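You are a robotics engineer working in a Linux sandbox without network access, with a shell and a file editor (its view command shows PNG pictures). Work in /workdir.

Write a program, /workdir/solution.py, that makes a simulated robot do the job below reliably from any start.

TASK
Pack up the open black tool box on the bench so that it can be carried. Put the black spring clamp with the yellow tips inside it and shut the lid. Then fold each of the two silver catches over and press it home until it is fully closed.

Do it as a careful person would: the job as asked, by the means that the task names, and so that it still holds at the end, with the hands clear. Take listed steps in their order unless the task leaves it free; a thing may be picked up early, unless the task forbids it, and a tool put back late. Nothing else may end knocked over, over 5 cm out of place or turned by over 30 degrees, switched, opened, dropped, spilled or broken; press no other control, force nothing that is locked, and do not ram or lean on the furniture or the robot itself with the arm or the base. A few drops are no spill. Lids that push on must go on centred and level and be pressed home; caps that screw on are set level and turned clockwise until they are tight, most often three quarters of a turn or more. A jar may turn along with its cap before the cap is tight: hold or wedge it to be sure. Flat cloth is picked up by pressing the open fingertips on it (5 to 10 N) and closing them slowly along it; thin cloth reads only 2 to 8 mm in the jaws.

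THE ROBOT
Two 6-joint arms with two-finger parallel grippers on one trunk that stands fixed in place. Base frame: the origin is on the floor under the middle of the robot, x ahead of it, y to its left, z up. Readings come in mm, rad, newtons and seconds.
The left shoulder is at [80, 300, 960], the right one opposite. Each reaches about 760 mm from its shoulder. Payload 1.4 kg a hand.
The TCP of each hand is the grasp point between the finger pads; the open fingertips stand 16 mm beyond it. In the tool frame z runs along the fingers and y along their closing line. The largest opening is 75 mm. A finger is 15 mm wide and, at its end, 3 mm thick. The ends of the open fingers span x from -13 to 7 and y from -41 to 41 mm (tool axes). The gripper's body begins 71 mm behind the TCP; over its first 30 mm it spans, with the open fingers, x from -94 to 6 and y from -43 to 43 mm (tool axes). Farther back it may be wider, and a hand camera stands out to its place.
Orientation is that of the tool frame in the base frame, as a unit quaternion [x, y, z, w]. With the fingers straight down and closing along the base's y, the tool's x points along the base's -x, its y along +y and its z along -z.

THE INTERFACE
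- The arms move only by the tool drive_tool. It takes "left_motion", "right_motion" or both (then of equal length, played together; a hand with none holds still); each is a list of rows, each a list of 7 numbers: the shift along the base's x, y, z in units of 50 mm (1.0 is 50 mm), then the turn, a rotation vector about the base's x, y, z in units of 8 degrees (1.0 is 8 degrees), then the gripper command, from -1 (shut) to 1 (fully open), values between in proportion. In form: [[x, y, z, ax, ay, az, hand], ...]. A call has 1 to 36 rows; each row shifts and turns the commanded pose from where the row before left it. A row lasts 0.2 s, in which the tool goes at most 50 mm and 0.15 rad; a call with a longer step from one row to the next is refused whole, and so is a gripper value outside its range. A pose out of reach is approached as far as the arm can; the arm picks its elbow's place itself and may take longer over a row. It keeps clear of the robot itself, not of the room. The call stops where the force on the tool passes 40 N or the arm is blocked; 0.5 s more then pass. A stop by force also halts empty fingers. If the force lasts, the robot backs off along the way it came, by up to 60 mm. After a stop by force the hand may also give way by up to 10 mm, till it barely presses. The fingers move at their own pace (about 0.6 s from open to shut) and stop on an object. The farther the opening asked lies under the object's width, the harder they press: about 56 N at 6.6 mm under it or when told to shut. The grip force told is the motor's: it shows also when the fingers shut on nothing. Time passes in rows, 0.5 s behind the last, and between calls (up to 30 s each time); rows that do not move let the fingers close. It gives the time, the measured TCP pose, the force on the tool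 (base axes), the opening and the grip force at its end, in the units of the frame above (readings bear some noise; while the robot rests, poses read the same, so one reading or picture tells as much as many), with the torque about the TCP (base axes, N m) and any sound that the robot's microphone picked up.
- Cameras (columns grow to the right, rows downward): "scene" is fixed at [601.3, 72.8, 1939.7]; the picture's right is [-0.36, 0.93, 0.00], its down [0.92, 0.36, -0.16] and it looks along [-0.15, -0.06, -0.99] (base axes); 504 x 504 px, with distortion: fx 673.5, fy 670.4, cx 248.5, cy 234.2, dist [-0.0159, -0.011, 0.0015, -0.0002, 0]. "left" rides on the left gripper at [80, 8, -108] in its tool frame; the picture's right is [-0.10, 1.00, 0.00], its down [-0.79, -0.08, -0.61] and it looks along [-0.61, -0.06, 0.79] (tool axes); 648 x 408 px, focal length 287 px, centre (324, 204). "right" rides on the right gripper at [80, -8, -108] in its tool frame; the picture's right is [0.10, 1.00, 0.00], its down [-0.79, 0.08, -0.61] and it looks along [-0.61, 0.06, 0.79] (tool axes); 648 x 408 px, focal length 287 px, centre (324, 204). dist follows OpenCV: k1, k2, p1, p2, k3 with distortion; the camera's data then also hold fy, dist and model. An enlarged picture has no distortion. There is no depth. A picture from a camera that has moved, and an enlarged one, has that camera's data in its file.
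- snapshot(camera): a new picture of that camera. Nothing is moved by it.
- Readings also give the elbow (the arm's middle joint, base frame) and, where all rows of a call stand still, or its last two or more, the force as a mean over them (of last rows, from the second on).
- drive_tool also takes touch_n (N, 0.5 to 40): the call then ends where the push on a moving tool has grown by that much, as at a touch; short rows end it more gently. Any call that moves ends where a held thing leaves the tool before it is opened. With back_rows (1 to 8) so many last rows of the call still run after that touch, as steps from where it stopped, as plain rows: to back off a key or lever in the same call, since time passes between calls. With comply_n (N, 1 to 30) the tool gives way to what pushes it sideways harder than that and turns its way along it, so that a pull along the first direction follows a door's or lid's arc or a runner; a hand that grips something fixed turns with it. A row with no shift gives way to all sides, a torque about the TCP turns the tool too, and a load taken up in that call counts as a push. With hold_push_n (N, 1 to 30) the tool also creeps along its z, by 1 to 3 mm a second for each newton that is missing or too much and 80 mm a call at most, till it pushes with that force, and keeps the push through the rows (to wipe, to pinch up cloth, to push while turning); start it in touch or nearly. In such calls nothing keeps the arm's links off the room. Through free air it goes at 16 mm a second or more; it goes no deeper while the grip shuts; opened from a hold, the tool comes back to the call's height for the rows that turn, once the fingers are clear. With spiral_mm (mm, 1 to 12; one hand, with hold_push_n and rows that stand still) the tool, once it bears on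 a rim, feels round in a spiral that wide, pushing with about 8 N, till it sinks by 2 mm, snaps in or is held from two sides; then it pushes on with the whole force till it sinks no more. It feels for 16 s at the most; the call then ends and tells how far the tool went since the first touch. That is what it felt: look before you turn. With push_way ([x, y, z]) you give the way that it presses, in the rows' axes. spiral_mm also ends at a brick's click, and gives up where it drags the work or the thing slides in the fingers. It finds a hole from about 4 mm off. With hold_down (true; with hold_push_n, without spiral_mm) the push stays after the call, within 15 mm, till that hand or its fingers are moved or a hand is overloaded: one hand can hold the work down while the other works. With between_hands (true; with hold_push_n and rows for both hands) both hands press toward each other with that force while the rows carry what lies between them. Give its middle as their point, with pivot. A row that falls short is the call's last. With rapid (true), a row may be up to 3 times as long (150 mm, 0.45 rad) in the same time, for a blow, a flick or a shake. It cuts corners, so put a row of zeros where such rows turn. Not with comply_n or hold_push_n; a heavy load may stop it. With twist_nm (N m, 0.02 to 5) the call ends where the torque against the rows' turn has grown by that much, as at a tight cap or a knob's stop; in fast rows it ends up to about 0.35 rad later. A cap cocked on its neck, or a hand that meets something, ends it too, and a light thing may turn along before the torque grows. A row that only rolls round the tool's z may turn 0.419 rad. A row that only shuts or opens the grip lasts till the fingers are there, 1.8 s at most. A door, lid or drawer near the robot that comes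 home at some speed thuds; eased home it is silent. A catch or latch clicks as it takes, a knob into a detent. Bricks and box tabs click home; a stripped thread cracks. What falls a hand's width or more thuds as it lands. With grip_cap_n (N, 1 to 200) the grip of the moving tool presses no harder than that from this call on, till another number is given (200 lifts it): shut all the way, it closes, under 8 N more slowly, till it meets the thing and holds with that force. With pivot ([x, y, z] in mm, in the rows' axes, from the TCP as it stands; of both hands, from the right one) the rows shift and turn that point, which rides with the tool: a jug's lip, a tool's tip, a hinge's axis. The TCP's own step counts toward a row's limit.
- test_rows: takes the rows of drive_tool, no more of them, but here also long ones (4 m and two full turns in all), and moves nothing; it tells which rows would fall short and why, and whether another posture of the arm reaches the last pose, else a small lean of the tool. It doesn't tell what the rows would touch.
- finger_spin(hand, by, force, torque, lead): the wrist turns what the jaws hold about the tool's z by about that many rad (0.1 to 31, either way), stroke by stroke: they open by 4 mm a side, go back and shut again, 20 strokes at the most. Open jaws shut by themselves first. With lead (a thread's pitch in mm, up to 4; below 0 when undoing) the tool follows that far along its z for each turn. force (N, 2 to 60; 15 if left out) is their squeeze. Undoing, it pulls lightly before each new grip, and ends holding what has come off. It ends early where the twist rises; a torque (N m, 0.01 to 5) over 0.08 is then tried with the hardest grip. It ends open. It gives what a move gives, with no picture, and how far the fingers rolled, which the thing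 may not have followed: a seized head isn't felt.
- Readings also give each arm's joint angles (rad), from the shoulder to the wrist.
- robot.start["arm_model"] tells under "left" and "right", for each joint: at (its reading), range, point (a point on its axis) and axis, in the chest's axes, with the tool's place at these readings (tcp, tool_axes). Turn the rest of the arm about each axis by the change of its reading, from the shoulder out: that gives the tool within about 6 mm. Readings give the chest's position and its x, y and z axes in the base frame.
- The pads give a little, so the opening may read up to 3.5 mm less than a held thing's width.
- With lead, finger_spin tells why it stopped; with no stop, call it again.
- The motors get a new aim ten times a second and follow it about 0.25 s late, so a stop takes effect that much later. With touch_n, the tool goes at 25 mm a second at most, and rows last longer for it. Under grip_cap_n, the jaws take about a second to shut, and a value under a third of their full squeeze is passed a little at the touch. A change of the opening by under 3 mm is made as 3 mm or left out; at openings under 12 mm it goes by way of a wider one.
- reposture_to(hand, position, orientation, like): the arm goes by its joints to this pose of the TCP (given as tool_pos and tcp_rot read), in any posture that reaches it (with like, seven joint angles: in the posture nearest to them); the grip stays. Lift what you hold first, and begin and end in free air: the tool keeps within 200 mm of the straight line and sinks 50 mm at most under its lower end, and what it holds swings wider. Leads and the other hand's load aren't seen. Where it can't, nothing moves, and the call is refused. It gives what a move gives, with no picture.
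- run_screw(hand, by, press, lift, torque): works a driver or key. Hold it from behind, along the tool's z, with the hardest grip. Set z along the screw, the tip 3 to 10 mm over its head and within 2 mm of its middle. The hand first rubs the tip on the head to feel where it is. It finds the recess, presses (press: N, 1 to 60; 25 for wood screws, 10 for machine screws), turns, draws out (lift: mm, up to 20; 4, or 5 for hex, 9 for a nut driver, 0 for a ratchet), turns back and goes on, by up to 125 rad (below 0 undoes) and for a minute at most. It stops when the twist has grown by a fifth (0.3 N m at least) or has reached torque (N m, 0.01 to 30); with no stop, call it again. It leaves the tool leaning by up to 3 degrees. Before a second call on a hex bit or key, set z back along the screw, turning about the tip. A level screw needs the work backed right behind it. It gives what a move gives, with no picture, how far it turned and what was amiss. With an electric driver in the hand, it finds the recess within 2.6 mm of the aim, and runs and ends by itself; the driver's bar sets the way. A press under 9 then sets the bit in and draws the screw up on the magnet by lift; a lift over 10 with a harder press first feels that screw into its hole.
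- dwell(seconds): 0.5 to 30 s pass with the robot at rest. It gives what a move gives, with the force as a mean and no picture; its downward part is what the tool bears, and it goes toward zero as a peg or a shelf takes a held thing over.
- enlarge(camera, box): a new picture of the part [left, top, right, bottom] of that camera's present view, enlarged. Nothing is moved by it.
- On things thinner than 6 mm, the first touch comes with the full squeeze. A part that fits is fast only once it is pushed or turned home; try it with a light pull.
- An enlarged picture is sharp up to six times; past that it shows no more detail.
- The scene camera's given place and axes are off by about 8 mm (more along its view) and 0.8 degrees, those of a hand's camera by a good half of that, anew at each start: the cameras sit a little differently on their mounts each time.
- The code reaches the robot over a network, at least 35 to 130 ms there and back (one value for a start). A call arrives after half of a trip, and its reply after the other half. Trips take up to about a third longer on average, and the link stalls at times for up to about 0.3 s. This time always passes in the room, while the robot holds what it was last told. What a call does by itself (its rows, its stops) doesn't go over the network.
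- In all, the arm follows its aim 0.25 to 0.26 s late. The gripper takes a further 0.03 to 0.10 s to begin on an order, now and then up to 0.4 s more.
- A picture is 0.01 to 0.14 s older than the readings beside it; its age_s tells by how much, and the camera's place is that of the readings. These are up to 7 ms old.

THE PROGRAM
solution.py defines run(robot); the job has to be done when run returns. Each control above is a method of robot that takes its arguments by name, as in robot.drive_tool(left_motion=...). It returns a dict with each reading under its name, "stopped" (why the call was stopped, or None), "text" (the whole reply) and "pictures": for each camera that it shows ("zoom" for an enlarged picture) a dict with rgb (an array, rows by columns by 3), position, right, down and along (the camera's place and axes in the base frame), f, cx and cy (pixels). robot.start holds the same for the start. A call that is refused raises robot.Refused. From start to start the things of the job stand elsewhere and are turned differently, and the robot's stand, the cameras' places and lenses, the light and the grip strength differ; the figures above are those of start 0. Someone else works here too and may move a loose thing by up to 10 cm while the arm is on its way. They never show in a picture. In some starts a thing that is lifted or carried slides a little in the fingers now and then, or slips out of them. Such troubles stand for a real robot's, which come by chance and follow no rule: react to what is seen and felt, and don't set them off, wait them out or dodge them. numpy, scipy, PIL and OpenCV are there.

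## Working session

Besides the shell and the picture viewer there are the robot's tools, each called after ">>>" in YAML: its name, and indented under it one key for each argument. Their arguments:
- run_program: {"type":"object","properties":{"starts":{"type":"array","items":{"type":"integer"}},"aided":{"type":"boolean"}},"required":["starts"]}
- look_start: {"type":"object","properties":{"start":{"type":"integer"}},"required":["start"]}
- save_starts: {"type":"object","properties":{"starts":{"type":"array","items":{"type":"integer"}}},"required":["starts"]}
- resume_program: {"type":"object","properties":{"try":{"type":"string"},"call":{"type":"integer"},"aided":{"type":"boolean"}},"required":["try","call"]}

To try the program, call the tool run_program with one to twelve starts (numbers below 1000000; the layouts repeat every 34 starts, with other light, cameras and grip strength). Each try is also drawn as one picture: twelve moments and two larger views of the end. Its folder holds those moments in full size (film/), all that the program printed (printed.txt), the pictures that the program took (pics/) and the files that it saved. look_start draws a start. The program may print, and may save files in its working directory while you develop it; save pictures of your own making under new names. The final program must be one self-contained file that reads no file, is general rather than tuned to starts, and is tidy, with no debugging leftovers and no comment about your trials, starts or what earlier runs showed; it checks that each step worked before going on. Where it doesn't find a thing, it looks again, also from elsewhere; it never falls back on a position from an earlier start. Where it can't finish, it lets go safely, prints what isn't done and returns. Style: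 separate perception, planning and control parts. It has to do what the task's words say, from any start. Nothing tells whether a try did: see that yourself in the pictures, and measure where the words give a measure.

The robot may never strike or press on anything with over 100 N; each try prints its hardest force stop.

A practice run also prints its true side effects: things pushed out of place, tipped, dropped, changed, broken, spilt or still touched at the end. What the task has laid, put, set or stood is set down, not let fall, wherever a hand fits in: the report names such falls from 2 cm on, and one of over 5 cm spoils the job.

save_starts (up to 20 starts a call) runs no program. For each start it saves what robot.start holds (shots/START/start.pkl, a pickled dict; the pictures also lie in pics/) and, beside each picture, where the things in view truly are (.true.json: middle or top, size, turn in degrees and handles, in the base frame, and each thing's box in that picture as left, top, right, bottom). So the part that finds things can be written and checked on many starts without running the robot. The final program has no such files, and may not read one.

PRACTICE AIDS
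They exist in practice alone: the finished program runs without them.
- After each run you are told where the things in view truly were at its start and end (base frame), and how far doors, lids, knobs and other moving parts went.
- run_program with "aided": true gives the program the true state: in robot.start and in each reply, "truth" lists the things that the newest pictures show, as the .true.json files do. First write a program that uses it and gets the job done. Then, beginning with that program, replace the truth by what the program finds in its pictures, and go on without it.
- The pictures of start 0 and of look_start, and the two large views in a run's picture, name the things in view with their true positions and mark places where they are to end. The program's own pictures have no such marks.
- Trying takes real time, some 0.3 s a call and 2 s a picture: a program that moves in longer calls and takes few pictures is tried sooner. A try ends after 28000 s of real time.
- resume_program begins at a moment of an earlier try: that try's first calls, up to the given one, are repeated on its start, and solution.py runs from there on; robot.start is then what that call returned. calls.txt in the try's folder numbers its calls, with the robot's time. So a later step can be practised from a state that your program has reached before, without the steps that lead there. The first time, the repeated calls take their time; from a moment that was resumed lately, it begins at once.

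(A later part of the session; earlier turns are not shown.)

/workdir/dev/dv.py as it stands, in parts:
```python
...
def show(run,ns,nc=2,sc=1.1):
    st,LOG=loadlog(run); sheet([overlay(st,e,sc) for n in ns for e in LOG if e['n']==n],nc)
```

```bash
cd /workdir && cat src/p5_moves.py
```

```text
def best_first(scores, count):
    """The indices of the highest finite scores."""
    order = np.argsort(-scores)[:count]
    return order[np.isfinite(scores[order])]


def ease(arm, angles):
    """A score for postures: higher away from the joints' limits, and minus infinity too near to them."""
    margin = arm.margin(angles)
    return np.where(margin > JOINT_MARGIN, np.minimum(np.degrees(margin), 10.0), -np.inf)


def straight(arm, pose, step=8.0):
    """Postures that take the hand along a straight line to a pose."""
    change = arm.pose.change_to(pose)
    count = int(np.linalg.norm(change[:3]) / step) + 1
    return arm.angles_for(arm.pose.nudged(change * np.arange(1, count + 1)[:, None] / count))


def raised(arm, pose, height):
    """The posture above a pose, the tool leaning outward as little as the arm's reach asks."""
    _, normal = arm.kinematics.plane(arm.angles_for(pose)[0])
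    leans = np.radians(np.arange(0, 50, 2))[:, None]
    angles = arm.angles_for(Pose(pose.p + height * Z + 0 * leans, turn(-leans * normal) @ pose.R))
    return angles[np.argmax(arm.margin(angles) > JOINT_MARGIN)]


def plan_lift(arm):
    """Postures that raise a hand from the bench and draw it aside."""
    rise = max(BENCH_HEIGHT + 155 - arm.pose.p[2], 0)
    aside = np.sign(arm.kinematics.base[1]) * Y
    return [raised(arm, arm.pose.shifted(rise * (0.5 * max(share - 0.25, 0) * aside - share / 6 * X)), rise * share)
            for share in (0.25, 0.5, 0.75, 1)]


def plan_retreat(room, arm):
    """Postures that take a hand out of close quarters: back along its fingers, unless another way is clearer."""
    back = -arm.pose.R[:, 2]
    best_score, best = -np.inf, [arm.angles]
    for way in (back, Z, *unit(back + 0.8 * np.vstack([np.eye(3), -np.eye(3)]))):
        postures = straight(arm, arm.pose.shifted(50 * way))
        postures = postures[np.cumprod(arm.margin(postures) > 0.02) > 0]
        if len(postures):
            gaps = np.minimum(room.clearance(arm, postures), TRAVEL_CLEARANCE)
            score = 2 * min(gaps.min(), 10) + gaps[-1] + 30 * dot(way, back)
            if score > best_score:
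                best_score, best = score, postures
    return best


def plan_look(room, arm, target, distance, way):
    """A posture from which the hand's camera sees a point over its fingers, looking about along `way`."""
    axes = any_tool_axes(10)
    sights = axes @ arm.mount.R @ unit((0, -0.25, 1))
    angles = arm.angles_for(Pose(target - distance * sights - axes @ arm.mount.p, axes))
    scores = ease(arm, angles) + 60 * dot(sights, unit(way)) - np.linalg.norm(angles - arm.angles, axis=1)
    chosen = best_first(scores, 1000)
    free = room.clearance(arm, angles[chosen], hand_balls(FULL_OPENING)) > TRAVEL_CLEARANCE + 10
    if not free.any():
        raise Mishap(f"the {arm.side} hand finds no place to look from")
    return angles[chosen[np.argmax(free)]]


# Places to grip the clamp: x, y, heading of the closing line, width, half the span of the contacts, opening, merit.
GRIPS = np.array([(16, 0, 90, 53, 20, 75, 0), (58, 0, 90, 17, 0, 42, -9),
                  (25, 19.5, 90, 13, 0, 32, -7), (25, -19.5, 90, 13, 0, 32, -7),
                  (-25, 24.5, 75, 14, 0, 40, -4), (-25, -24.5, 105, 14, 0, 40, -4),
                  (-48, 34, 81, 21, 3, 46, -5), (-48, -34, 99, 21, 3, 46, -5),
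                  (-66, 37.5, 83, 16, 0, 42, -8), (-66, -37.5, 97, 16, 0, 42, -8)], float)
PAD_MIDDLE, TIP_HEIGHT = -2.0, 1.5
LID_SPOT = np.array([-120.0, 170.0, LID_HEIGHT])


class Grasp:
    """A way to take the clamp: down at `wide` with the fingers open, then at `snug` with them nearly shut."""

    def __init__(self, grip, wide, snug, held):
        self.width, self.opening = grip[3], grip[5]
        self.wide, self.snug, self.held = wide, snug, held

    def move(self, motion):
        self.wide, self.snug = motion @ self.wide, motion @ self.snug

    def is_reached(self, hand):
        """Whether the open fingers of a hand at this pose have the place to be gripped between them."""
        miss, closing = self.wide.change_to(hand), unit(self.wide.R[:, 1] * (1, 1, 0))
        return (abs(dot(miss[:3], closing)) < (self.opening - self.width) / 2 and miss[2] < 7
                and abs(dot(miss[:3], np.cross(Z, closing))) < 9 and np.linalg.norm(miss[3:]) < 0.2)

    def way_in(self, arm):
        """Postures from above the clamp down to it, the last of them along the fingers."""
        back = -self.wide.R[:, 2]
        return np.array([raised(arm, self.wide.shifted(along * back), up)
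                         for along, up in ((50, 30), (40, 12), (28, 0), (14, 0), (0, 0))])

    def is_open_to(self, room, arm):
        """Whether the way in lies within the arm's reach and is clear."""
        way_in = self.way_in(arm)
        return (np.isfinite(ease(arm, way_in)).all()
                and room.without("bench", "clamp").clearance(arm, way_in, hand_balls(self.opening)).min() > 5)


def hand_at_bench(axes, spot, opening):
    """Hand poses with a spot of the clamp between the pads and the lowest fingertip just above the bench,
    and how far the fingertips then reach past the spot."""
    lowest = ((finger_points(opening) - PAD_MIDDLE * X) @ axes[:, 2].T).min(0)
    along = (CLAMP_LEVEL + lowest - TIP_HEIGHT) / axes[:, 2, 2]
    return Pose(spot - PAD_MIDDLE * axes[..., 0] - along[:, None] * axes[..., 2], axes), FINGERTIP[2] - along


def grasp_options(room, arm, grip):
    """Scored grasps at one place of the clamp. A hand that closes askew turns the clamp by that much."""
    x, y, heading, width, span, opening, merit = grip
    skews = np.arange(-45, 46, 15) if span < 10 else [0]
    skew, flip, lean, pitch = grid(skews, [0, 180], np.arange(-44, 45, 4), np.arange(-63, 64, 7)).T
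    yaws = np.degrees(room.clamp.yaw) + heading - 90 + skew + flip
    axes = Rotation.from_euler("ZXY", np.c_[yaws, lean, 180 + pitch], degrees=True).as_matrix()
    spot = room.clamp.at((x, y, CLAMP_LEVEL))
    (wide, _), (snug, depth) = hand_at_bench(axes, spot, opening), hand_at_bench(axes, spot, width + 8)
    angles = arm.angles_for(wide)
    scores = (merit + 0.7 * ease(arm, angles) - (0.25 + span / 40) * np.abs(lean) - 0.12 * np.abs(skew)
              - 0.003 * pitch ** 2 + np.where(depth - span * np.abs(np.sin(np.radians(lean))) > 4, 0, -np.inf))
    chosen = best_first(scores, 800)
    hand, own, fixtures = hand_balls(opening), clamp_balls(), room.without("bench", "clamp")
    around = np.minimum(fixtures.clearance(arm, angles[chosen], hand),
                        room.without("clamp").gap(arm.balls(angles[chosen], hand[hand[:, 2] < -40])) - 2)
    chosen, around = chosen[around > 6][:150], around[around > 6][:150]
    turned = turn(np.radians(skew[chosen])[:, None] * Z)
    clamps = Pose(spot + turned @ (room.clamp.p - spot), turned @ room.clamp.R)
    fingers = place_balls(wide[chosen], hand[hand[:, 2] > -60])
    lying, swept = place_balls(room.clamp, own), place_balls(clamps, own)
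    beside = ball_gap(fingers, lying)
    scores = (scores[chosen] + np.minimum(beside, 9) + 0.4 * np.minimum(around, 20)
              + 1.5 * np.minimum(ball_gap(fingers, room.litter), 8) + np.minimum(ball_gap(swept, room.litter), 0))
    fit = (beside > 3) & (fixtures.gap(swept) > min(fixtures.gap(lying), 10) - 1)
    return [(scores[rank], Grasp(grip, wide[index], snug[index], snug[index].inverse() @ clamps[rank]))
            for rank, index in enumerate(chosen) if fit[rank]]


Lifting = namedtuple("Lifting", "cost way_out")


def plan_lifting(room, arm, pose, held, width):
    """Postures that lift the held clamp off the bench and draw it out from under whatever stands over it."""
    hand, best = np.vstack([hand_balls(width), place_balls(held, clamp_balls())]), None
    for shift in sorted(grid([0, -30, -60], [0, 30, 60, 90], [0]) @ room.box.R.T, key=np.linalg.norm):
        way_out = np.array([raised(arm, pose.shifted(share * shift), 22 + 50 * share) for share in np.linspace(0, 1, 7)])
        gaps = room.without("bench", "clamp").clearance(arm, way_out, hand)
        cost = (max(14 - gaps.min(), 0) + 0.4 * max(TRAVEL_CLEARANCE - gaps[-1], 0)
                + 3 * np.degrees(max(JOINT_MARGIN - arm.margin(way_out).min(), 0)))
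        if best is None or cost < best.cost - 0.5:
            best = Lifting(cost, way_out)
        if best.cost <= 0.5:
            break
    return best


def plan_grasp(room, arm):
    """The best grasp from which the clamp can also be lifted and laid in the box."""
    options = [option for grip in GRIPS for option in grasp_options(room, arm, grip)]
    best_score, best, tried = -np.inf, None, 0
    for score, grasp in sorted(options, key=lambda option: -option[0]):
        if score < best_score or (best and tried > 25):
            break
        if grasp.is_open_to(room, arm):
            tried += 1
            score -= 0.5 * plan_lifting(room, arm, grasp.snug, grasp.held, grasp.width).cost
            laying = score > best_score and plan_laying(room, arm, grasp.held, grasp.width)
            if laying and score - laying.cost > best_score:
                best_score, best = score - laying.cost, grasp
    if best is None:
        raise Mishap("the clamp lies where the hand cannot take it")
    return best


Laying = namedtuple("Laying", "cost pose way_in")


def plan_laying(room, arm, held, width):
    """The hand's pose that lays the held clamp on the box's floor, and postures from over the rim down to it."""
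    tilts = np.vstack([(0, 0, 0)] + [np.radians(tilt) * turn(heading * Z) @ X for tilt in (6, 13, 22)
                                     for heading in np.arange(8) * np.pi / 4])
    x, y, yaw, tilt = grid(np.arange(-110, 61, 24), [-20, 5, 30], np.arange(24) * np.pi / 12, range(len(tilts))).T
    axes = turn(tilts)[tilt.astype(int)] @ turn(yaw[:, None] * Z)
    load = place_balls(held, clamp_balls())
    lowest = np.vstack([clamp_balls()[:, :3], held.local(finger_points(width))]) @ axes[:, 2].T
    lowest[:len(load)] -= CLAMP_LEVEL
    drop = -lowest.min(0)
    hands = room.box @ Pose(np.c_[x, y, BOX_FLOOR + drop], axes) @ held.inverse()
    angles = arm.angles_for(hands)
    ends = np.abs(Pose(np.c_[x, y, 0 * x], axes).place([(-85, 47, 12), (-85, -47, 12), (69, 0, 12)])[..., :2]).max(1)
    spare = (np.array([BOX_HALF_LENGTH, BOX_HALF_WIDTH]) - BOX_TAPER - BOX_WALL - ends).min(1)
    costs = (0.5 * (10 - ease(arm, angles)) + 0.7 * drop + 0.3 * np.maximum(28 - spare, 0)
             + 0.5 * np.linalg.norm(angles - arm.angles, axis=1))
    chosen = best_first(np.where(spare > 8, -costs, -np.inf), 400)
    hand, fixtures = np.vstack([hand_balls(min(width + 20, FULL_OPENING)), load]), room.without("bench", "clamp")
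    gaps = fixtures.clearance(arm, angles[chosen], hand)
    costs = np.where(gaps > 10, costs[chosen] + 0.3 * np.maximum(28 - gaps, 0), np.inf)
    for rank in best_first(-costs, 20):
        pose = hands[chosen[rank]]
        way_in = np.array([raised(arm, pose, height) for height in np.linspace(BOX_HEIGHT + 40, 12, 8)])
        if np.isfinite(ease(arm, way_in)).all() and fixtures.clearance(arm, way_in, hand).min() > 10:
            return Laying(costs[rank], pose, way_in)
    return None


def hand_at(places, axes, point=FINGERTIP):
    """The hand's pose with a point of it, by default the fingertips, at a place."""
    return Pose(places - axes @ point, axes)


def rank_axes(arm, stages, axes, merits, point=FINGERTIP):
    """The tool axes with which a point of the shut fingers gets through stages, and their scores.

    A stage is a place for that point and the room as it is then.
    """
    postures = [arm.angles_for(hand_at(place, axes, point)) for place, _ in stages]
    scores = merits + np.min([ease(arm, angles) for angles in postures], axis=0)
    chosen = best_first(scores, 1200)
    hand = hand_balls(0)
    gaps = np.min([room.clearance(arm, angles[chosen], hand[hand[:, 2] < -5])
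                   for angles, (_, room) in zip(postures, stages)], axis=0)
    scores = np.where(gaps > 4, scores[chosen] + 0.8 * np.minimum(gaps, 14), -np.inf)
    ranks = best_first(scores, 200)
    return axes[chosen[ranks]], scores[ranks]


def give(arm, angles, force):
    """How far the soft joints give when the fingertips push with a force."""
    return arm.kinematics.jacobian(angles, FINGERTIP)[:3].T @ force / STIFFNESS


def plan_touch(arm, stages, way, force=HARDEST_PUSH):
    """The tool's axes for taking the shut fingertips through stages and pushing along `way`, the stiffer the better."""
    axes = any_tool_axes(7.5)
    axes = axes[axes[..., 2] @ way > 0.4]
    best_score, best = -np.inf, None
    for option, score in zip(*rank_axes(arm, stages, axes, 40 * axes[..., 2] @ way)):
        angles = arm.angles_for(hand_at(stages[-1][0], option))
        bent = give(arm, angles, force * way)
        score -= 0.15 * np.linalg.norm(np.diff(arm.kinematics.forward(np.array([angles, angles + bent])).p, axis=0))
        if score > best_score and arm.margin(angles + bent) > 0:
            best_score, best = score, option
    if best is None:
        raise Mishap(f"the {arm.side} fingertips do not reach their place")
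    return best


def plan_lid_push(room, arm, last, force):
    """Hand poses that come up behind the lid and push it down to an angle with the fingertips."""
    angles = np.linspace(room.lid, last, 10)
    lids = [lid_pose(room.box, angle) for angle in angles]
    places = np.array([lids[0].at(LID_SPOT + 45 * Z), *(lid.at(LID_SPOT) for lid in lids)])
    stages = [(places[0], room), *zip(places[1::3], map(room.with_lid, angles[::3]))]
    return hand_at(places, plan_touch(arm, stages, -lids[5].R[:, 2], force))


def plan_lid_rest(room, arm, first):
    """Hand poses in which the flat of the shut fingers bears the lid's rim from an angle nearly down to the box,
    and hand poses in which they slide out from under it."""
    bearing, angles = FINGERTIP - 28 * Z, np.linspace(first, 8, 10)
    down = np.array([lid_pose(room.box, angle).at((0, LID_DEPTH, 3)) - 7.5 * Z for angle in angles])
    out = down[-1] + np.arange(6, 67, 12)[:, None] * (room.box.R @ (0, 1, -0.15))
    stages = [*zip(down[::3], map(room.with_lid, angles[::3] + 4)), (out[-1], room.with_lid(0))]
    axes = room.box.R @ tool_axes(np.arange(60, 86, 5), np.arange(-135, -44, 7.5), [-90, 90])
    options, _ = rank_axes(arm, stages, axes, 40 * axes[..., 2] @ room.box.R @ unit((0, -1, -0.25)), bearing)
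    if not len(options):
        raise Mishap("the lid is out of reach")
    return hand_at(down, options[0], bearing), hand_at(out, options[0], bearing)


def fold_path(room, index):
    """Places of the fingertips that go in under a catch and swing it up against the lid."""
    turns, radii = np.array([(-25, 105), (-35, 78), *((angle, 54) for angle in (-48, -30)),
                             *((angle, 50) for angle in range(-12, 73, 12))], float).T
    return room.box.place(np.c_[np.full(len(turns), CATCH_PLACES[index]), radii * np.cos(np.radians(turns)),
                                radii * np.sin(np.radians(turns))] + (0, *CATCH_HINGE))
```

```bash
cd /workdir && for s in 19; do cut -c1-190 runs/026_start$s/dbg.txt | sed 's/TRUE box.*100.0\]//' | head -130; done
```

```text
[0] survey
  [1/p1] find_box  -> True [(0.84, 391), (0.8, 390)]   0.7s
    [2] follow l at [-231.  329.  156.] err [-0.5 -0.3  1.2] 0.3d F [6. 0. 2.] w 75 
    [3] follow r at [-235. -366.  154.] err [ 0.4  0.4 -1.5] 0.7d F [-0.  2. -3.] w 75 
[3] stow_clamp
[3] find_clamp
[3] take_bearings left
    [4] follow l at [-146.  337.  245.] err [0.2 1.  0.7] 0.2d F [2. 0. 2.] w 75 
  [5/p2] watch_box  -> 0.0 [(0.84, 403), (0.84, 403)]   0.3s
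  [6/p3] sight_box left -> True lid 105.0 [(0.93, 263)] hand+=[-20.5   3.3   5.2   2.   -3.7  -1.7]  0.1s
  [7/p4] find_clamp  -> True [(0.79, 111), (0.77, 111), (0.44, 111)]   clamp err [ 1.6  1.1 -0.5] 1.9s
[7] take_clamp
[7] reach_for_clamp
    grasp site [24.  0.] lean 0 tilt 42 clamp [ 47.7 262.1   0. ] -176 litter 7
    [8] grip l 75 -> 75.0
    [9] follow l at [-10. 258.  84.] err [-0.2 -0.5 -0.5] 0.4d F [-9.  1. -2.] w 75 
  [10/p5] sight_box left -> False lid 105.0 [(0.88, 61)] hand+=[0. 0. 0. 0. 0. 0.]  clamp err [12.5 65.9 -1.5] 0.1s
  [10/p5] sight_clamp left -> True [(0.63, 118), (0.6, 117), (0.88, 61)] hand+=[ 0.   0.  -4.4  0.  -0.2  0. ]  clamp err [-3.  -5.3 -0.4] 1.0
    grasp site [-17.  22.] lean 0 tilt 49 clamp [ 32.2 190.9   0. ] -175 litter 7
    [11] grip l 40 -> 40.0
    [12] follow l at [ 17. 188.  80.] err [-0.5 -0.7  0.2] 0.2d F [-6.  1. -2.] w 40 
  [13/p6] sight_box left -> False lid 105.0 [(0.84, 91)] hand+=[0. 0. 0. 0. 0. 0.]  clamp err [-3.  -5.3 -0.4] 0.1s
  [13/p6] sight_clamp left -> True [(0.84, 91), (0.6, 101), (0.6, 100)] hand+=[ 0.   0.   2.1 -0.  -0.2 -0. ]  clamp err [-4.4 -7.  -0.4] 1.0s
    [14] follow l at [ 30. 179.  36.] err [-0.5 -0.9  0.8] 0.3d F [-9.  2.  0.] w 40 
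  [15/p7] sight_box left -> False lid 105.0 [(0.82, 84)] hand+=[0. 0. 0. 0. 0. 0.]  clamp err [-4.4 -7.  -0.4] 0.1s
  [15/p7] sight_clamp left -> True [(0.82, 84), (0.54, 106), (0.48, 110)] hand+=[ 0.   0.   0.9  0.1 -0.   0. ]  clamp err [-5.1 -5.5 -0.2] 0.
    [16] follow l at [ 49. 173.  16.] err [-0.4  0.6 -0.5] 0.3d F [-5.  1.  0.] w 40 touch
  [17/p8] sight_box left -> False lid 105.0 [(0.61, 58)] hand+=[0. 0. 0. 0. 0. 0.]  clamp err [-5.1 -5.5 -0.2] 0.1s
  [17/p8] sight_clamp left -> True [(0.55, 110), (0.56, 100), (0.6, 77)] hand+=[ 0.   0.  -4.9  0.4  0.6  0. ]  clamp err [160.8  46.   -1.8] 
    [18] follow l at [ 32. 182.  27.] err [ 1.6  0.7 -3.2] 0.1d F [ 7. -1. -0.] w 40 
  [19/p9] sight_box left -> False lid 105.0 [(0.71, 77)] hand+=[0. 0. 0. 0. 0. 0.]  clamp err [160.8  46.   -1.8] 0.1s
  [19/p9] sight_clamp left -> True [(0.68, 104), (0.56, 122), (0.6, 104)] hand+=[  0.    0.  -11.7  -0.5   0.6  -0. ]  clamp err [73.3 44.9 -3
    [20] follow l at [ 17. 188.  56.] err [-1.1  0.  -3.3] 0.3d F [ 1. -1. -3.] w 40 
    grasp site [25. -0.] lean 0 tilt 49 clamp [108.5 241.1   0. ] -178 litter 7
    [21] grip l 75 -> 75.0
    [22] follow l at [ 45. 241.  81.] err [-1.3  1.5  1.6] 0.3d F [-3. -0. -0.] w 75 
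  [23/p10] sight_box left -> False lid 105.0 [(0.72, 99)] hand+=[0. 0. 0. 0. 0. 0.]  clamp err [73.3 44.9 -3.4] 0.1s
  [23/p10] sight_clamp left -> False [(0.72, 99), (0.36, 122), (0.53, 80)] hand+=[0. 0. 0. 0. 0. 0.]  clamp err [73.3 44.9 -3.4] 0.9s
  raised in reach_for_clamp: Mishap('the clamp is no longer where it was')
  raised in take_clamp: Mishap('the clamp is no longer where it was')
  raised in stow_clamp: Mishap('the clamp is no longer where it was')
[23] draw_back
[23] stow_clamp
[23] find_clamp
[23] take_bearings left
    [24] follow l at [-146.  337.  245.] err [-0.1  1.   0.8] 0.3d F [3. 0. 2.] w 75 
  [25/p11] watch_box  -> 0.0 [(0.85, 403), (0.85, 403)]   clamp err [73.3 44.9 -3.4] 0.4s
  [26/p12] sight_box left -> True lid 105.0 [(0.93, 244)] hand+=[ 0.6  1.1 15.8  0.1 -1.  -0. ]  clamp err [73.3 44.9 -3.4] 0.1s
  [27/p13] find_clamp  -> True [(0.8, 107), (0.82, 94), (0.43, 114)]   clamp err [-1.5 -0.7  0.2] 1.8s
[27] take_clamp
[27] reach_for_clamp
    grasp site [25.  0.] lean 0 tilt 49 clamp [ 33.7 195.5   0. ] -174 litter 9
    [28] grip l 75 -> 75.0
    [29] follow l at [-29. 189.  79.] err [-1.  -1.3 -0.7] 0.2d F [2. 0. 2.] w 75 
  [30/p14] sight_box left -> False lid 105.0 [(0.68, 75)] hand+=[0. 0. 0. 0. 0. 0.]  clamp err [-1.5 -0.7  0.2] 0.1s
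  [30/p14] sight_clamp left -> True [(0.76, 110), (0.76, 110), (0.74, 112)] hand+=[ 0.   0.   0.2  0.2 -0.1  0. ]  clamp err [-2.1 -3.6  0.1] 
    [31] follow l at [-12. 189.  37.] err [0.  0.2 2.1] 0.2d F [-5.  1.  1.] w 75 
  [32/p15] sight_box left -> False lid 105.0 [(0.86, 40)] hand+=[0. 0. 0. 0. 0. 0.]  clamp err [-2.1 -3.6  0.1] 0.1s
  [32/p15] sight_clamp left -> True [(0.75, 94), (0.36, 125), (0.41, 107)] hand+=[0.  0.  0.1 0.2 0.  0. ]  clamp err [-1.2  0.1  0.4] 0.9s
    [33] follow l at [  9. 195.  16.] err [-0.5  0.7 -0.7] 0.4d F [-6.  1.  1.] w 75 touch
  [34/p16] sight_box left -> False lid 105.0 [(0.85, 29)] hand+=[0. 0. 0. 0. 0. 0.]  clamp err [-1.2  0.1  0.4] 0.1s
  [34/p16] sight_clamp left -> True [(0.61, 103), (0.61, 97), (0.65, 90)] hand+=[0.  0.  2.  0.3 0.1 0. ]  clamp err [71.3  9.2  4. ] 0.9s
    [35] follow l at [-11. 192.  35.] err [ 0.6 -0.2 -2.5] 0.3d F [ 8. -2. -2.] w 75 
  [36/p17] sight_box left -> False lid 105.0 [(0.85, 36)] hand+=[0. 0. 0. 0. 0. 0.]  clamp err [71.3  9.2  4. ] 0.1s
  [36/p17] sight_clamp left -> False [(0.41, 104), (0.38, 108), (0.37, 110)] hand+=[0. 0. 0. 0. 0. 0.]  clamp err [71.3  9.2  4. ] 1.0s
  raised in reach_for_clamp: Mishap('the clamp is no longer where it was')
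  raised in take_clamp: Mishap('the clamp is no longer where it was')
  raised in stow_clamp: Mishap('the clamp is no longer where it was')
[36] draw_back
    [37] follow l at [-33. 189.  77.] err [ 0.5 -0.7 -1.7] 0.1d F [ 3. -0. -2.] w 75 touch
[37] stow_clamp
[37] find_clamp
[37] take_bearings left
    [38] follow l at [-146.  337.  246.] err [0.  0.8 1.5] 0.3d F [-3. -2. -4.] w 75 
  [39/p18] watch_box  -> 0.0 [(0.84, 403), (0.84, 403)]   clamp err [71.3  9.2  4. ] 0.3s
  [40/p19] sight_box left -> True lid 105.0 [(0.94, 244)] hand+=[ 0.2 -1.2 -1.6 -0.6  0.1  0. ]  clamp err [71.3  9.2  4. ] 0.1s
  [41/p20] find_clamp  -> True [(0.79, 107), (0.81, 94), (0.45, 114)]   clamp err [-1.3 -0.7  0.2] 2.1s
[41] take_clamp
[41] reach_for_clamp
    grasp site [25.  0.] lean 0 tilt 49 clamp [ 33.9 195.5   0. ] -174 litter 9
    [42] grip l 75 -> 75.0
    [43] follow l at [-28. 190.  79.] err [ 0.  -0.4 -0.7] 0.1d F [-6.  1. -1.] w 75 
  [44/p21] sight_box left -> False lid 105.0 [(0.62, 74)] hand+=[0. 0. 0. 0. 0. 0.]  clamp err [-1.3 -0.7  0.2] 0.1s
  [44/p21] sight_clamp left -> True [(0.74, 109), (0.74, 109), (0.71, 111)] hand+=[ 0.   0.  -0.6  0.2 -0.2  0. ]  clamp err [-1.6 -4.1  0.1] 
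    [45] follow l at [-12. 189.  34.] err [-0.2  0.6 -1. ] 0.6d F [-6.  0.  1.] w 75 
  [46/p22] sight_box left -> False lid 105.0 [(0.87, 38)] hand+=[0. 0. 0. 0. 0. 0.]  clamp err [-1.6 -4.1  0.1] 0.1s
  [46/p22] sight_clamp left -> True [(0.75, 91), (0.47, 104), (0.38, 109)] hand+=[0.  0.  0.2 0.2 0.1 0. ]  clamp err [-0.9 -1.2  0.4] 0.8s
    [47] follow l at [ 10. 193.  17.] err [0.3 0.3 0.3] 0.2d F [-6.  0.  1.] w 75 touch
  [48/p23] sight_box left -> False lid 105.0 [(0.9, 29)] hand+=[0. 0. 0. 0. 0. 0.]  clamp err [-0.9 -1.2  0.4] 0.1s
  [48/p23] sight_clamp left -> True [(0.62, 103), (0.6, 99), (0.56, 104)] hand+=[ 0.   0.   1.9  0.2 -0.   0. ]  clamp err [85.5  9.4  3.6] 0.
    [49] follow l at [ -9. 189.  37.] err [ 2.  -1.4 -0.5] 0.2d F [ 5. -0. -0.] w 75 
  [50/p24] sight_box left -> False lid 105.0 [(0.84, 37)] hand+=[0. 0. 0. 0. 0. 0.]  clamp err [85.5  9.4  3.6] 0.1s
  [50/p24] sight_clamp left -> False [(0.4, 104), (0.4, 104), (0.35, 108)] hand+=[0. 0. 0. 0. 0. 0.]  clamp err [85.5  9.4  3.6] 0.8s
  raised in reach_for_clamp: Mishap('the clamp is no longer where it was')
  raised in take_clamp: Mishap('the clamp is no longer where it was')
  raised in stow_clamp: Mishap('the clamp is no longer where it was')
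[50] draw_back
    [51] follow l at [-33. 187.  81.] err [-0.8 -0.5 -0.1] 0.2d F [-0.  2. -2.] w 75 touch
[51] stow_clamp
[51] find_clamp
[51] take_bearings left
    [52] follow l at [-146.  337.  245.] err [0.1 0.8 0.2] 0.4d F [-1. -2. -4.] w 75 
  [53/p25] watch_box  -> 0.0 [(0.84, 403), (0.84, 403)]   clamp err [85.5  9.4  3.6] 0.3s
  [54/p26] sight_box left -> True lid 105.0 [(0.94, 248)] hand+=[-0.3  0.6 -0.6 -0.5  0.1  0. ]  clamp err [85.5  9.4  3.6] 0.2s
  [55/p27] find_clamp  -> True [(0.78, 107), (0.8, 94), (0.43, 114)]   clamp err [-1.7 -0.9  0.3] 1.7s
[55] take_clamp
[55] reach_for_clamp
    grasp site [25. -0.] lean 0 tilt 49 clamp [ 33.5 195.4   0. ] -174 litter 8
    [56] grip l 75 -> 75.0
    [57] follow l at [-32. 188.  77.] err [-3.  -1.3 -2.8] 0.6d F [-5.  2. -1.] w 75 
  [58/p28] sight_box left -> False lid 105.0 [(0.6, 80)] hand+=[0. 0. 0. 0. 0. 0.]  clamp err [-1.7 -0.9  0.3] 0.1s
  [58/p28] sight_clamp left -> True [(0.75, 109), (0.75, 109), (0.73, 109)] hand+=[ 0.   0.  -1.5  0.2 -0.1  0. ]  clamp err [-1.5 -4.3 -0. ] 
    [59] follow l at [-13. 189.  36.] err [-0.9  0.8  0.9] 0.3d F [-6.  1.  1.] w 75 
  [60/p29] sight_box left -> False lid 105.0 [(0.85, 39)] hand+=[0. 0. 0. 0. 0. 0.]  clamp err [-1.5 -4.3 -0. ] 0.1s
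  [60/p29] sight_clamp left -> True [(0.77, 92), (0.74, 92), (0.43, 105)] hand+=[0.  0.  0.3 0.2 0.  0. ]  clamp err [-0.3 -0.3  0.4] 1.0s
    [61] follow l at [ 10. 194.  17.] err [-0.3  0.4  0.4] 0.2d F [-6.  1.  0.] w 75 touch
  [62/p30] sight_box left -> False lid 105.0 [(0.89, 29)] hand+=[0. 0. 0. 0. 0. 0.]  clamp err [-0.3 -0.3  0.4] 0.1s
  [62/p30] sight_clamp left -> True [(0.6, 103), (0.59, 104), (0.62, 92)] hand+=[ 0.   0.   2.2 -0.2  0.1 -0. ]  clamp err [87.5 11.3  5.1] 1.
    [63] follow l at [-10. 191.  36.] err [ 0.6 -0.8 -0.9] 0.2d F [10. -2. -1.] w 75 
  [64/p31] sight_box left -> False lid 105.0 [(0.86, 36)] hand+=[0. 0. 0. 0. 0. 0.]  clamp err [87.5 11.3  5.1] 0.1s
  [64/p31] sight_clamp left -> False [(0.41, 104), (0.41, 103), (0.4, 105)] hand+=[0. 0. 0. 0. 0. 0.]  clamp err [87.5 11.3  5.1] 1.0s
  raised in reach_for_clamp: Mishap('the clamp is no longer where it was')
  raised in take_clamp: Mishap('the clamp is no longer where it was')
  raised in stow_clamp: Mishap('the clamp is no longer where it was')
[64] draw_back
    [65] follow l at [-32. 188.  80.] err [ 0.8 -0.8 -0.4] 0.2d F [ 5. -1.  0.] w 75 touch
[65] stow_clamp
[65] find_clamp
[65] take_bearings left
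    [66] follow l at [-145.  336.  245.] err [0.9 0.  0.7] 0.3d F [-0. -1. -2.] w 75 
```

```bash
cd /workdir && for s in 13; do cut -c1-190 runs/026_start$s/dbg.txt | grep -v "follow" | sed 's/TRUE box.*100.0\]//' | head -60; done; echo; for s in 15; do cut -c1-190 runs/026_start$s/dbg.txt | sed 's/TRUE box.*100.0\]//' | sed -n 8,60p; done
```

```text
[0] survey
  [1/p1] find_box  -> True [(0.84, 395), (0.84, 395)]   0.6s
[3] stow_clamp
[3] find_clamp
[3] take_bearings left
  [5/p2] watch_box  -> 0.0 [(0.87, 435), (0.87, 435)]   0.3s
  [6/p3] sight_box left -> True lid 105.0 [(0.95, 221)] hand+=[-1.5 -6.7 -5.6 -3.3  1.9  0.2]  0.2s
  [7/p4] find_clamp  -> True [(0.96, 105), (0.95, 105), (0.48, 109)]   clamp err [-0.  -0.5 -0. ] 2.1s
[7] take_clamp
[7] reach_for_clamp
    grasp site [8. 0.] lean 0 tilt 42 clamp [-25.2 208.8   0. ] -64 litter 0
    [8] grip l 75 -> 75.1
  [10/p5] sight_box left -> True lid 105.0 [(0.88, 139)] hand+=[-1.1  5.5  1.   0.7  0.3  0.1]  clamp err [-0.  -0.5 -0. ] 0.1s
  [10/p5] sight_clamp left -> True [(0.88, 139), (0.78, 63), (0.8, 61)] hand+=[-1.1  5.5  2.4  0.7  0.4  0.1]  clamp err [ 1.1 -5.8  0. ] 0.9s
  [12/p6] sight_box left -> False lid 105.0 [(0.59, 62)] hand+=[0. 0. 0. 0. 0. 0.]  clamp err [ 1.1 -5.8  0. ] 0.1s
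  [12/p6] sight_clamp left -> True [(0.5, 80), (0.5, 80), (0.59, 62)] hand+=[ 0.   0.  -0.4 -0.1  0.1  0. ]  clamp err [ 1.1 -7.1  0.1] 0.8s
  [14/p7] sight_box left -> False lid 105.0 [(0.67, 33)] hand+=[0. 0. 0. 0. 0. 0.]  clamp err [ 1.1 -7.1  0.1] 0.1s
  [14/p7] sight_clamp left -> True [(0.52, 67), (0.23, 97), (0.67, 33)] hand+=[ 0.   0.  -1.9  0.6  0.4  0. ]  clamp err [ 0.8 -7.1  1.1] 0.9s
    [16] grip l 61 -> 61.0
    [17] grip l 0 -> 55.6
[18] lay_clamp
  [19/p8] held_pose left -> [-1.3 -0.2 -1.9  1.  -0.2 -0.2] [(0.64, 103)] hand+=[0. 0. 0. 0. 0. 0.]  0.1s
  [23/p9] held_pose left -> [-0.1  0.1  0.1  0.3 -0.  -0. ] [(0.61, 103)] hand+=[0. 0. 0. 0. 0. 0.]  0.1s
  [24/p10] watch_box  -> 0.0 [(0.85, 411), (0.85, 411)]   0.3s
[24] set_clamp_down
    [27] grip l 75 -> 74.5
[28] stow_clamp
[28] find_clamp
[28] take_bearings left
  [30/p11] watch_box  -> 0.0 [(0.87, 435), (0.87, 435)]   0.4s
  [31/p12] sight_box left -> True lid 105.0 [(0.94, 217)] hand+=[ 2.1 -5.1 -1.9 -0.8 -0.8 -0.4]  0.2s
  [32/p13] find_clamp  -> True [(0.9, 108), (0.52, 109), (0.46, 122)]   clamp err [ 1.2  0.2 -0.2] 2.0s
[32] shut_lid
[32] take_bearings left
  [34/p14] watch_box  -> 0.0 [(0.87, 435), (0.87, 435), (0.57, 435)]   3.4s
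  [35/p15] sight_box left -> True lid 85.0 [(0.72, 319), (0.79, 260), (0.95, 215)] hand+=[-1.4 -1.8  1.4  0.1 -0.1  0.2]  1.5s
[35] take_bearings right
  [37/p16] watch_box  -> 0.0 [(0.57, 435), (0.57, 435)]   0.3s
  [38/p17] sight_box right -> False lid 85.0 [(0.53, 214)] hand+=[0. 0. 0. 0. 0. 0.]  0.2s
  [41/p18] watch_box  -> 0.0 [(0.57, 435), (0.56, 435)]   0.4s
  [42/p19] sight_box right -> False lid 85.0 [(0.36, 256)] hand+=[0. 0. 0. 0. 0. 0.]  0.1s
  raised in take_bearings: Mishap("the right hand's camera does not find the box")
  raised in shut_lid: Mishap("the right hand's camera does not find the box")
[42] draw_back
[42] shut_lid
[42] take_bearings left
  [44/p20] watch_box  -> 0.0 [(0.87, 435), (0.87, 435), (0.57, 435)]   3.1s
  [45/p21] sight_box left -> True lid 105.0 [(0.71, 295), (0.67, 303), (0.75, 266)] hand+=[ 1.   2.6 -0.7 -0.3 -0.1 -0.1]  1.5s
[45] take_bearings right
  [49/p22] watch_box  -> 0.0 [(0.87, 435), (0.87, 435)]   0.4s
  [50/p23] sight_box right -> True lid 105.0 [(0.65, 240)] hand+=[11.6 -7.1 -5.7  2.5  2.9  0.6]  0.2s
[50] lower_lid
    [51] grip l 0 -> 0.0
[52] push_lid 5
    [53] grip r 0 -> 0.0
   !! call 58 ['heard: click']
[59] shut_lid
[59] take_bearings left
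  [61/p24] watch_box  -> 0.0 [(0.73, 323), (0.73, 323), (0.78, 284)]   3.3s
  [62/p25] sight_box left -> True lid 0.0 [(0.88, 244), (0.7, 291), (0.65, 297)] hand+=[-3.1 -9.3 -5.7  1.  -0.4  0.6]  1.3s

    [4] follow l at [-139.  301.  298.] err [ 0.1 -1.  -0.3] 0.3d F [ 1. -0. -1.] w 75 
  [5/p2] watch_box  -> 0.0 [(0.86, 374), (0.86, 374)]   0.3s
  [6/p3] sight_box left -> True lid 105.0 [(0.81, 211)] hand+=[ 0.5  4.  -2.  -2.4 -0.3  1.4]  0.1s
  [7/p4] find_clamp  -> True [(0.95, 109), (0.93, 109), (0.48, 113)]   clamp err [-0.9  0.5 -0.1] 2.0s
[7] take_clamp
[7] reach_for_clamp
    grasp site [23. -0.] lean 0 tilt 35 clamp [  1.6 229.6   0. ] 165 litter 2
    [8] grip l 75 -> 75.0
    [9] follow l at [-49. 243.  88.] err [-0.5  0.4 -1.1] 0.3d F [-0.  1.  2.] w 75 
  [10/p5] sight_box left -> False lid 105.0 [(0.77, 97)] hand+=[0. 0. 0. 0. 0. 0.]  clamp err [-0.9  0.5 -0.1] 0.1s
  [10/p5] sight_clamp left -> True [(0.74, 107), (0.74, 107), (0.77, 97)] hand+=[ 0.   0.   4.6 -0.1 -0.4 -0. ]  clamp err [0.3 0.6 0.3] 1.1s
    [11] follow l at [-35. 239.  41.] err [-0.1 -0.7 -0.1] 0.2d F [-1. -0.  2.] w 75 
  [12/p6] sight_box left -> False lid 105.0 [(0.75, 62)] hand+=[0. 0. 0. 0. 0. 0.]  clamp err [0.3 0.6 0.3] 0.1s
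  [12/p6] sight_clamp left -> True [(0.73, 109), (0.73, 109), (0.73, 109)] hand+=[ 0.   0.  -0.8 -0.2  0.2 -0. ]  clamp err [-0.1  1.1  0.5] 1
    [13] follow l at [-22. 236.  18.] err [-2.2 -0.1 -0.2] 0.5d F [-4.  1. -0.] w 75 touch
  [14/p7] sight_box left -> False lid 105.0 [(0.86, 44)] hand+=[0. 0. 0. 0. 0. 0.]  clamp err [-0.1  1.1  0.5] 0.1s
  [14/p7] sight_clamp left -> True [(0.59, 75), (0.55, 76), (0.42, 96)] hand+=[ 0.   0.  -0.1  0.2  0.4  0. ]  clamp err [-0.7  1.4  0.4] 0.9s
    [15] follow l at [-18. 236.  17.] err [1.9 0.  2.8] 0.3d F [4. 0. 5.] w 75 touch
    [16] grip l 61 -> 60.9
    [17] grip l 0 -> 56.1
    [18] follow l at [-23. 265.  82.] err [-4.3  1.  -6.5] 1.4d F [-0. -0. -4.] w 56 
[18] lay_clamp
  [19/p8] held_pose left -> [-2.7  2.  -1.8 -3.1 -2.4 -4.8] [(0.59, 73)] hand+=[0. 0. 0. 0. 0. 0.]  0.1s
    [20] follow l at [ -0. 225. 134.] err [-0.9 -0.5 -3. ] 0.8d F [-2.  2. -1.] w 56 
    [21] follow l at [ 29. 124. 174.] err [ 0.3 -0.6 -0.9] 0.5d F [-12.   5.  -8.] w 56 
    [22] follow l at [ 12.   5. 186.] err [ 1.4 -0.6  1.5] 0.2d F [-6.  4. -5.] w 56 
  [23/p9] held_pose left -> [ 5.8 -1.8 -2.5  1.7  3.4  2.9] [(0.72, 55)] hand+=[0. 0. 0. 0. 0. 0.]  0.1s
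    [24] follow l at [ 39.   8. 181.] err [-1.3  2.5 -3.6] 0.6d F [ 2. -2.  2.] w 56 
  [25/p10] held_pose left -> [-1.1 -2.4 -2.9  2.5 -2.4  1. ] [(0.71, 51)] hand+=[0. 0. 0. 0. 0. 0.]  0.1s
    [26] follow l at [ 15.   5. 183.] err [-2.6 -1.6 -2.1] 0.7d F [ 9. -6.  3.] w 56 
  [27/p11] held_pose left -> [ 1.3  2.6  2.  -2.6  2.5 -0.9] [(0.76, 54)] hand+=[0. 0. 0. 0. 0. 0.]  0.1s
  raised in lay_clamp: Mishap('the clamp keeps sliding in the fingers')
  raised in stow_clamp: Mishap('the clamp keeps sliding in the fingers')
[27] draw_back
[27] stow_clamp
[27] lay_clamp
  [28/p12] held_pose left -> [ 0.2 -0.2  0.2  0.5  0.1 -0.3] [(0.75, 54)] hand+=[0. 0. 0. 0. 0. 0.]  0.1s
    [29] follow l at [ 15.   7. 182.] err [-1.7  1.2 -1.9] 0.1d F [-5.  4. -4.] w 56 
  [30/p13] held_pose left -> [-0.   0.2 -0.2 -0.5  0.   0.3] [(0.72, 55)] hand+=[0. 0. 0. 0. 0. 0.]  0.1s
  [31/p14] watch_box  -> 0.0 [(0.83, 342), (0.83, 342)]   0.3s
[31] set_clamp_down
    [32] follow l at [16.  5. 33.] err [-0.6 -0.6 -2. ] 0.2d F [ 3. -3. -1.] w 56 
    [33] follow l at [20.  3. 24.] err [ 3.7 -2.2  8.5] 1.4d F [ 6. -6.  4.] w 56 touch
    [34] grip l 75 -> 75.0
    [35] follow l at [ 19.   5. 197.] err [ 2.4 -0.2 12.4] 1.9d F [-2.  3. -3.] w 75 
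[35] stow_clamp
[35] find_clamp
[35] take_bearings left
    [36] follow l at [-138.  302.  297.] err [ 0.8  0.2 -0.5] 0.4d F [ 4. -1.  6.] w 75 
  [37/p15] watch_box  -> 0.0 [(0.86, 374), (0.86, 374)]   0.3s
  [38/p16] sight_box left -> True lid 105.0 [(0.83, 246)] hand+=[ 0.2  0.5 -4.4 -0.1 -0.3  0.2]  0.1s
  [39/p17] find_clamp  -> True [(0.86, 110), (0.5, 111), (0.49, 109)]   clamp err [-0.9 -0.1  0.4] 2.1s
[39] shut_lid
```

```bash
cd /workdir/dev && python3 -c "
from dv import *
show('026_start19',[7,8,9,15,16,17],nc=2,sc=1.2)"
```

```text
(no output)
```

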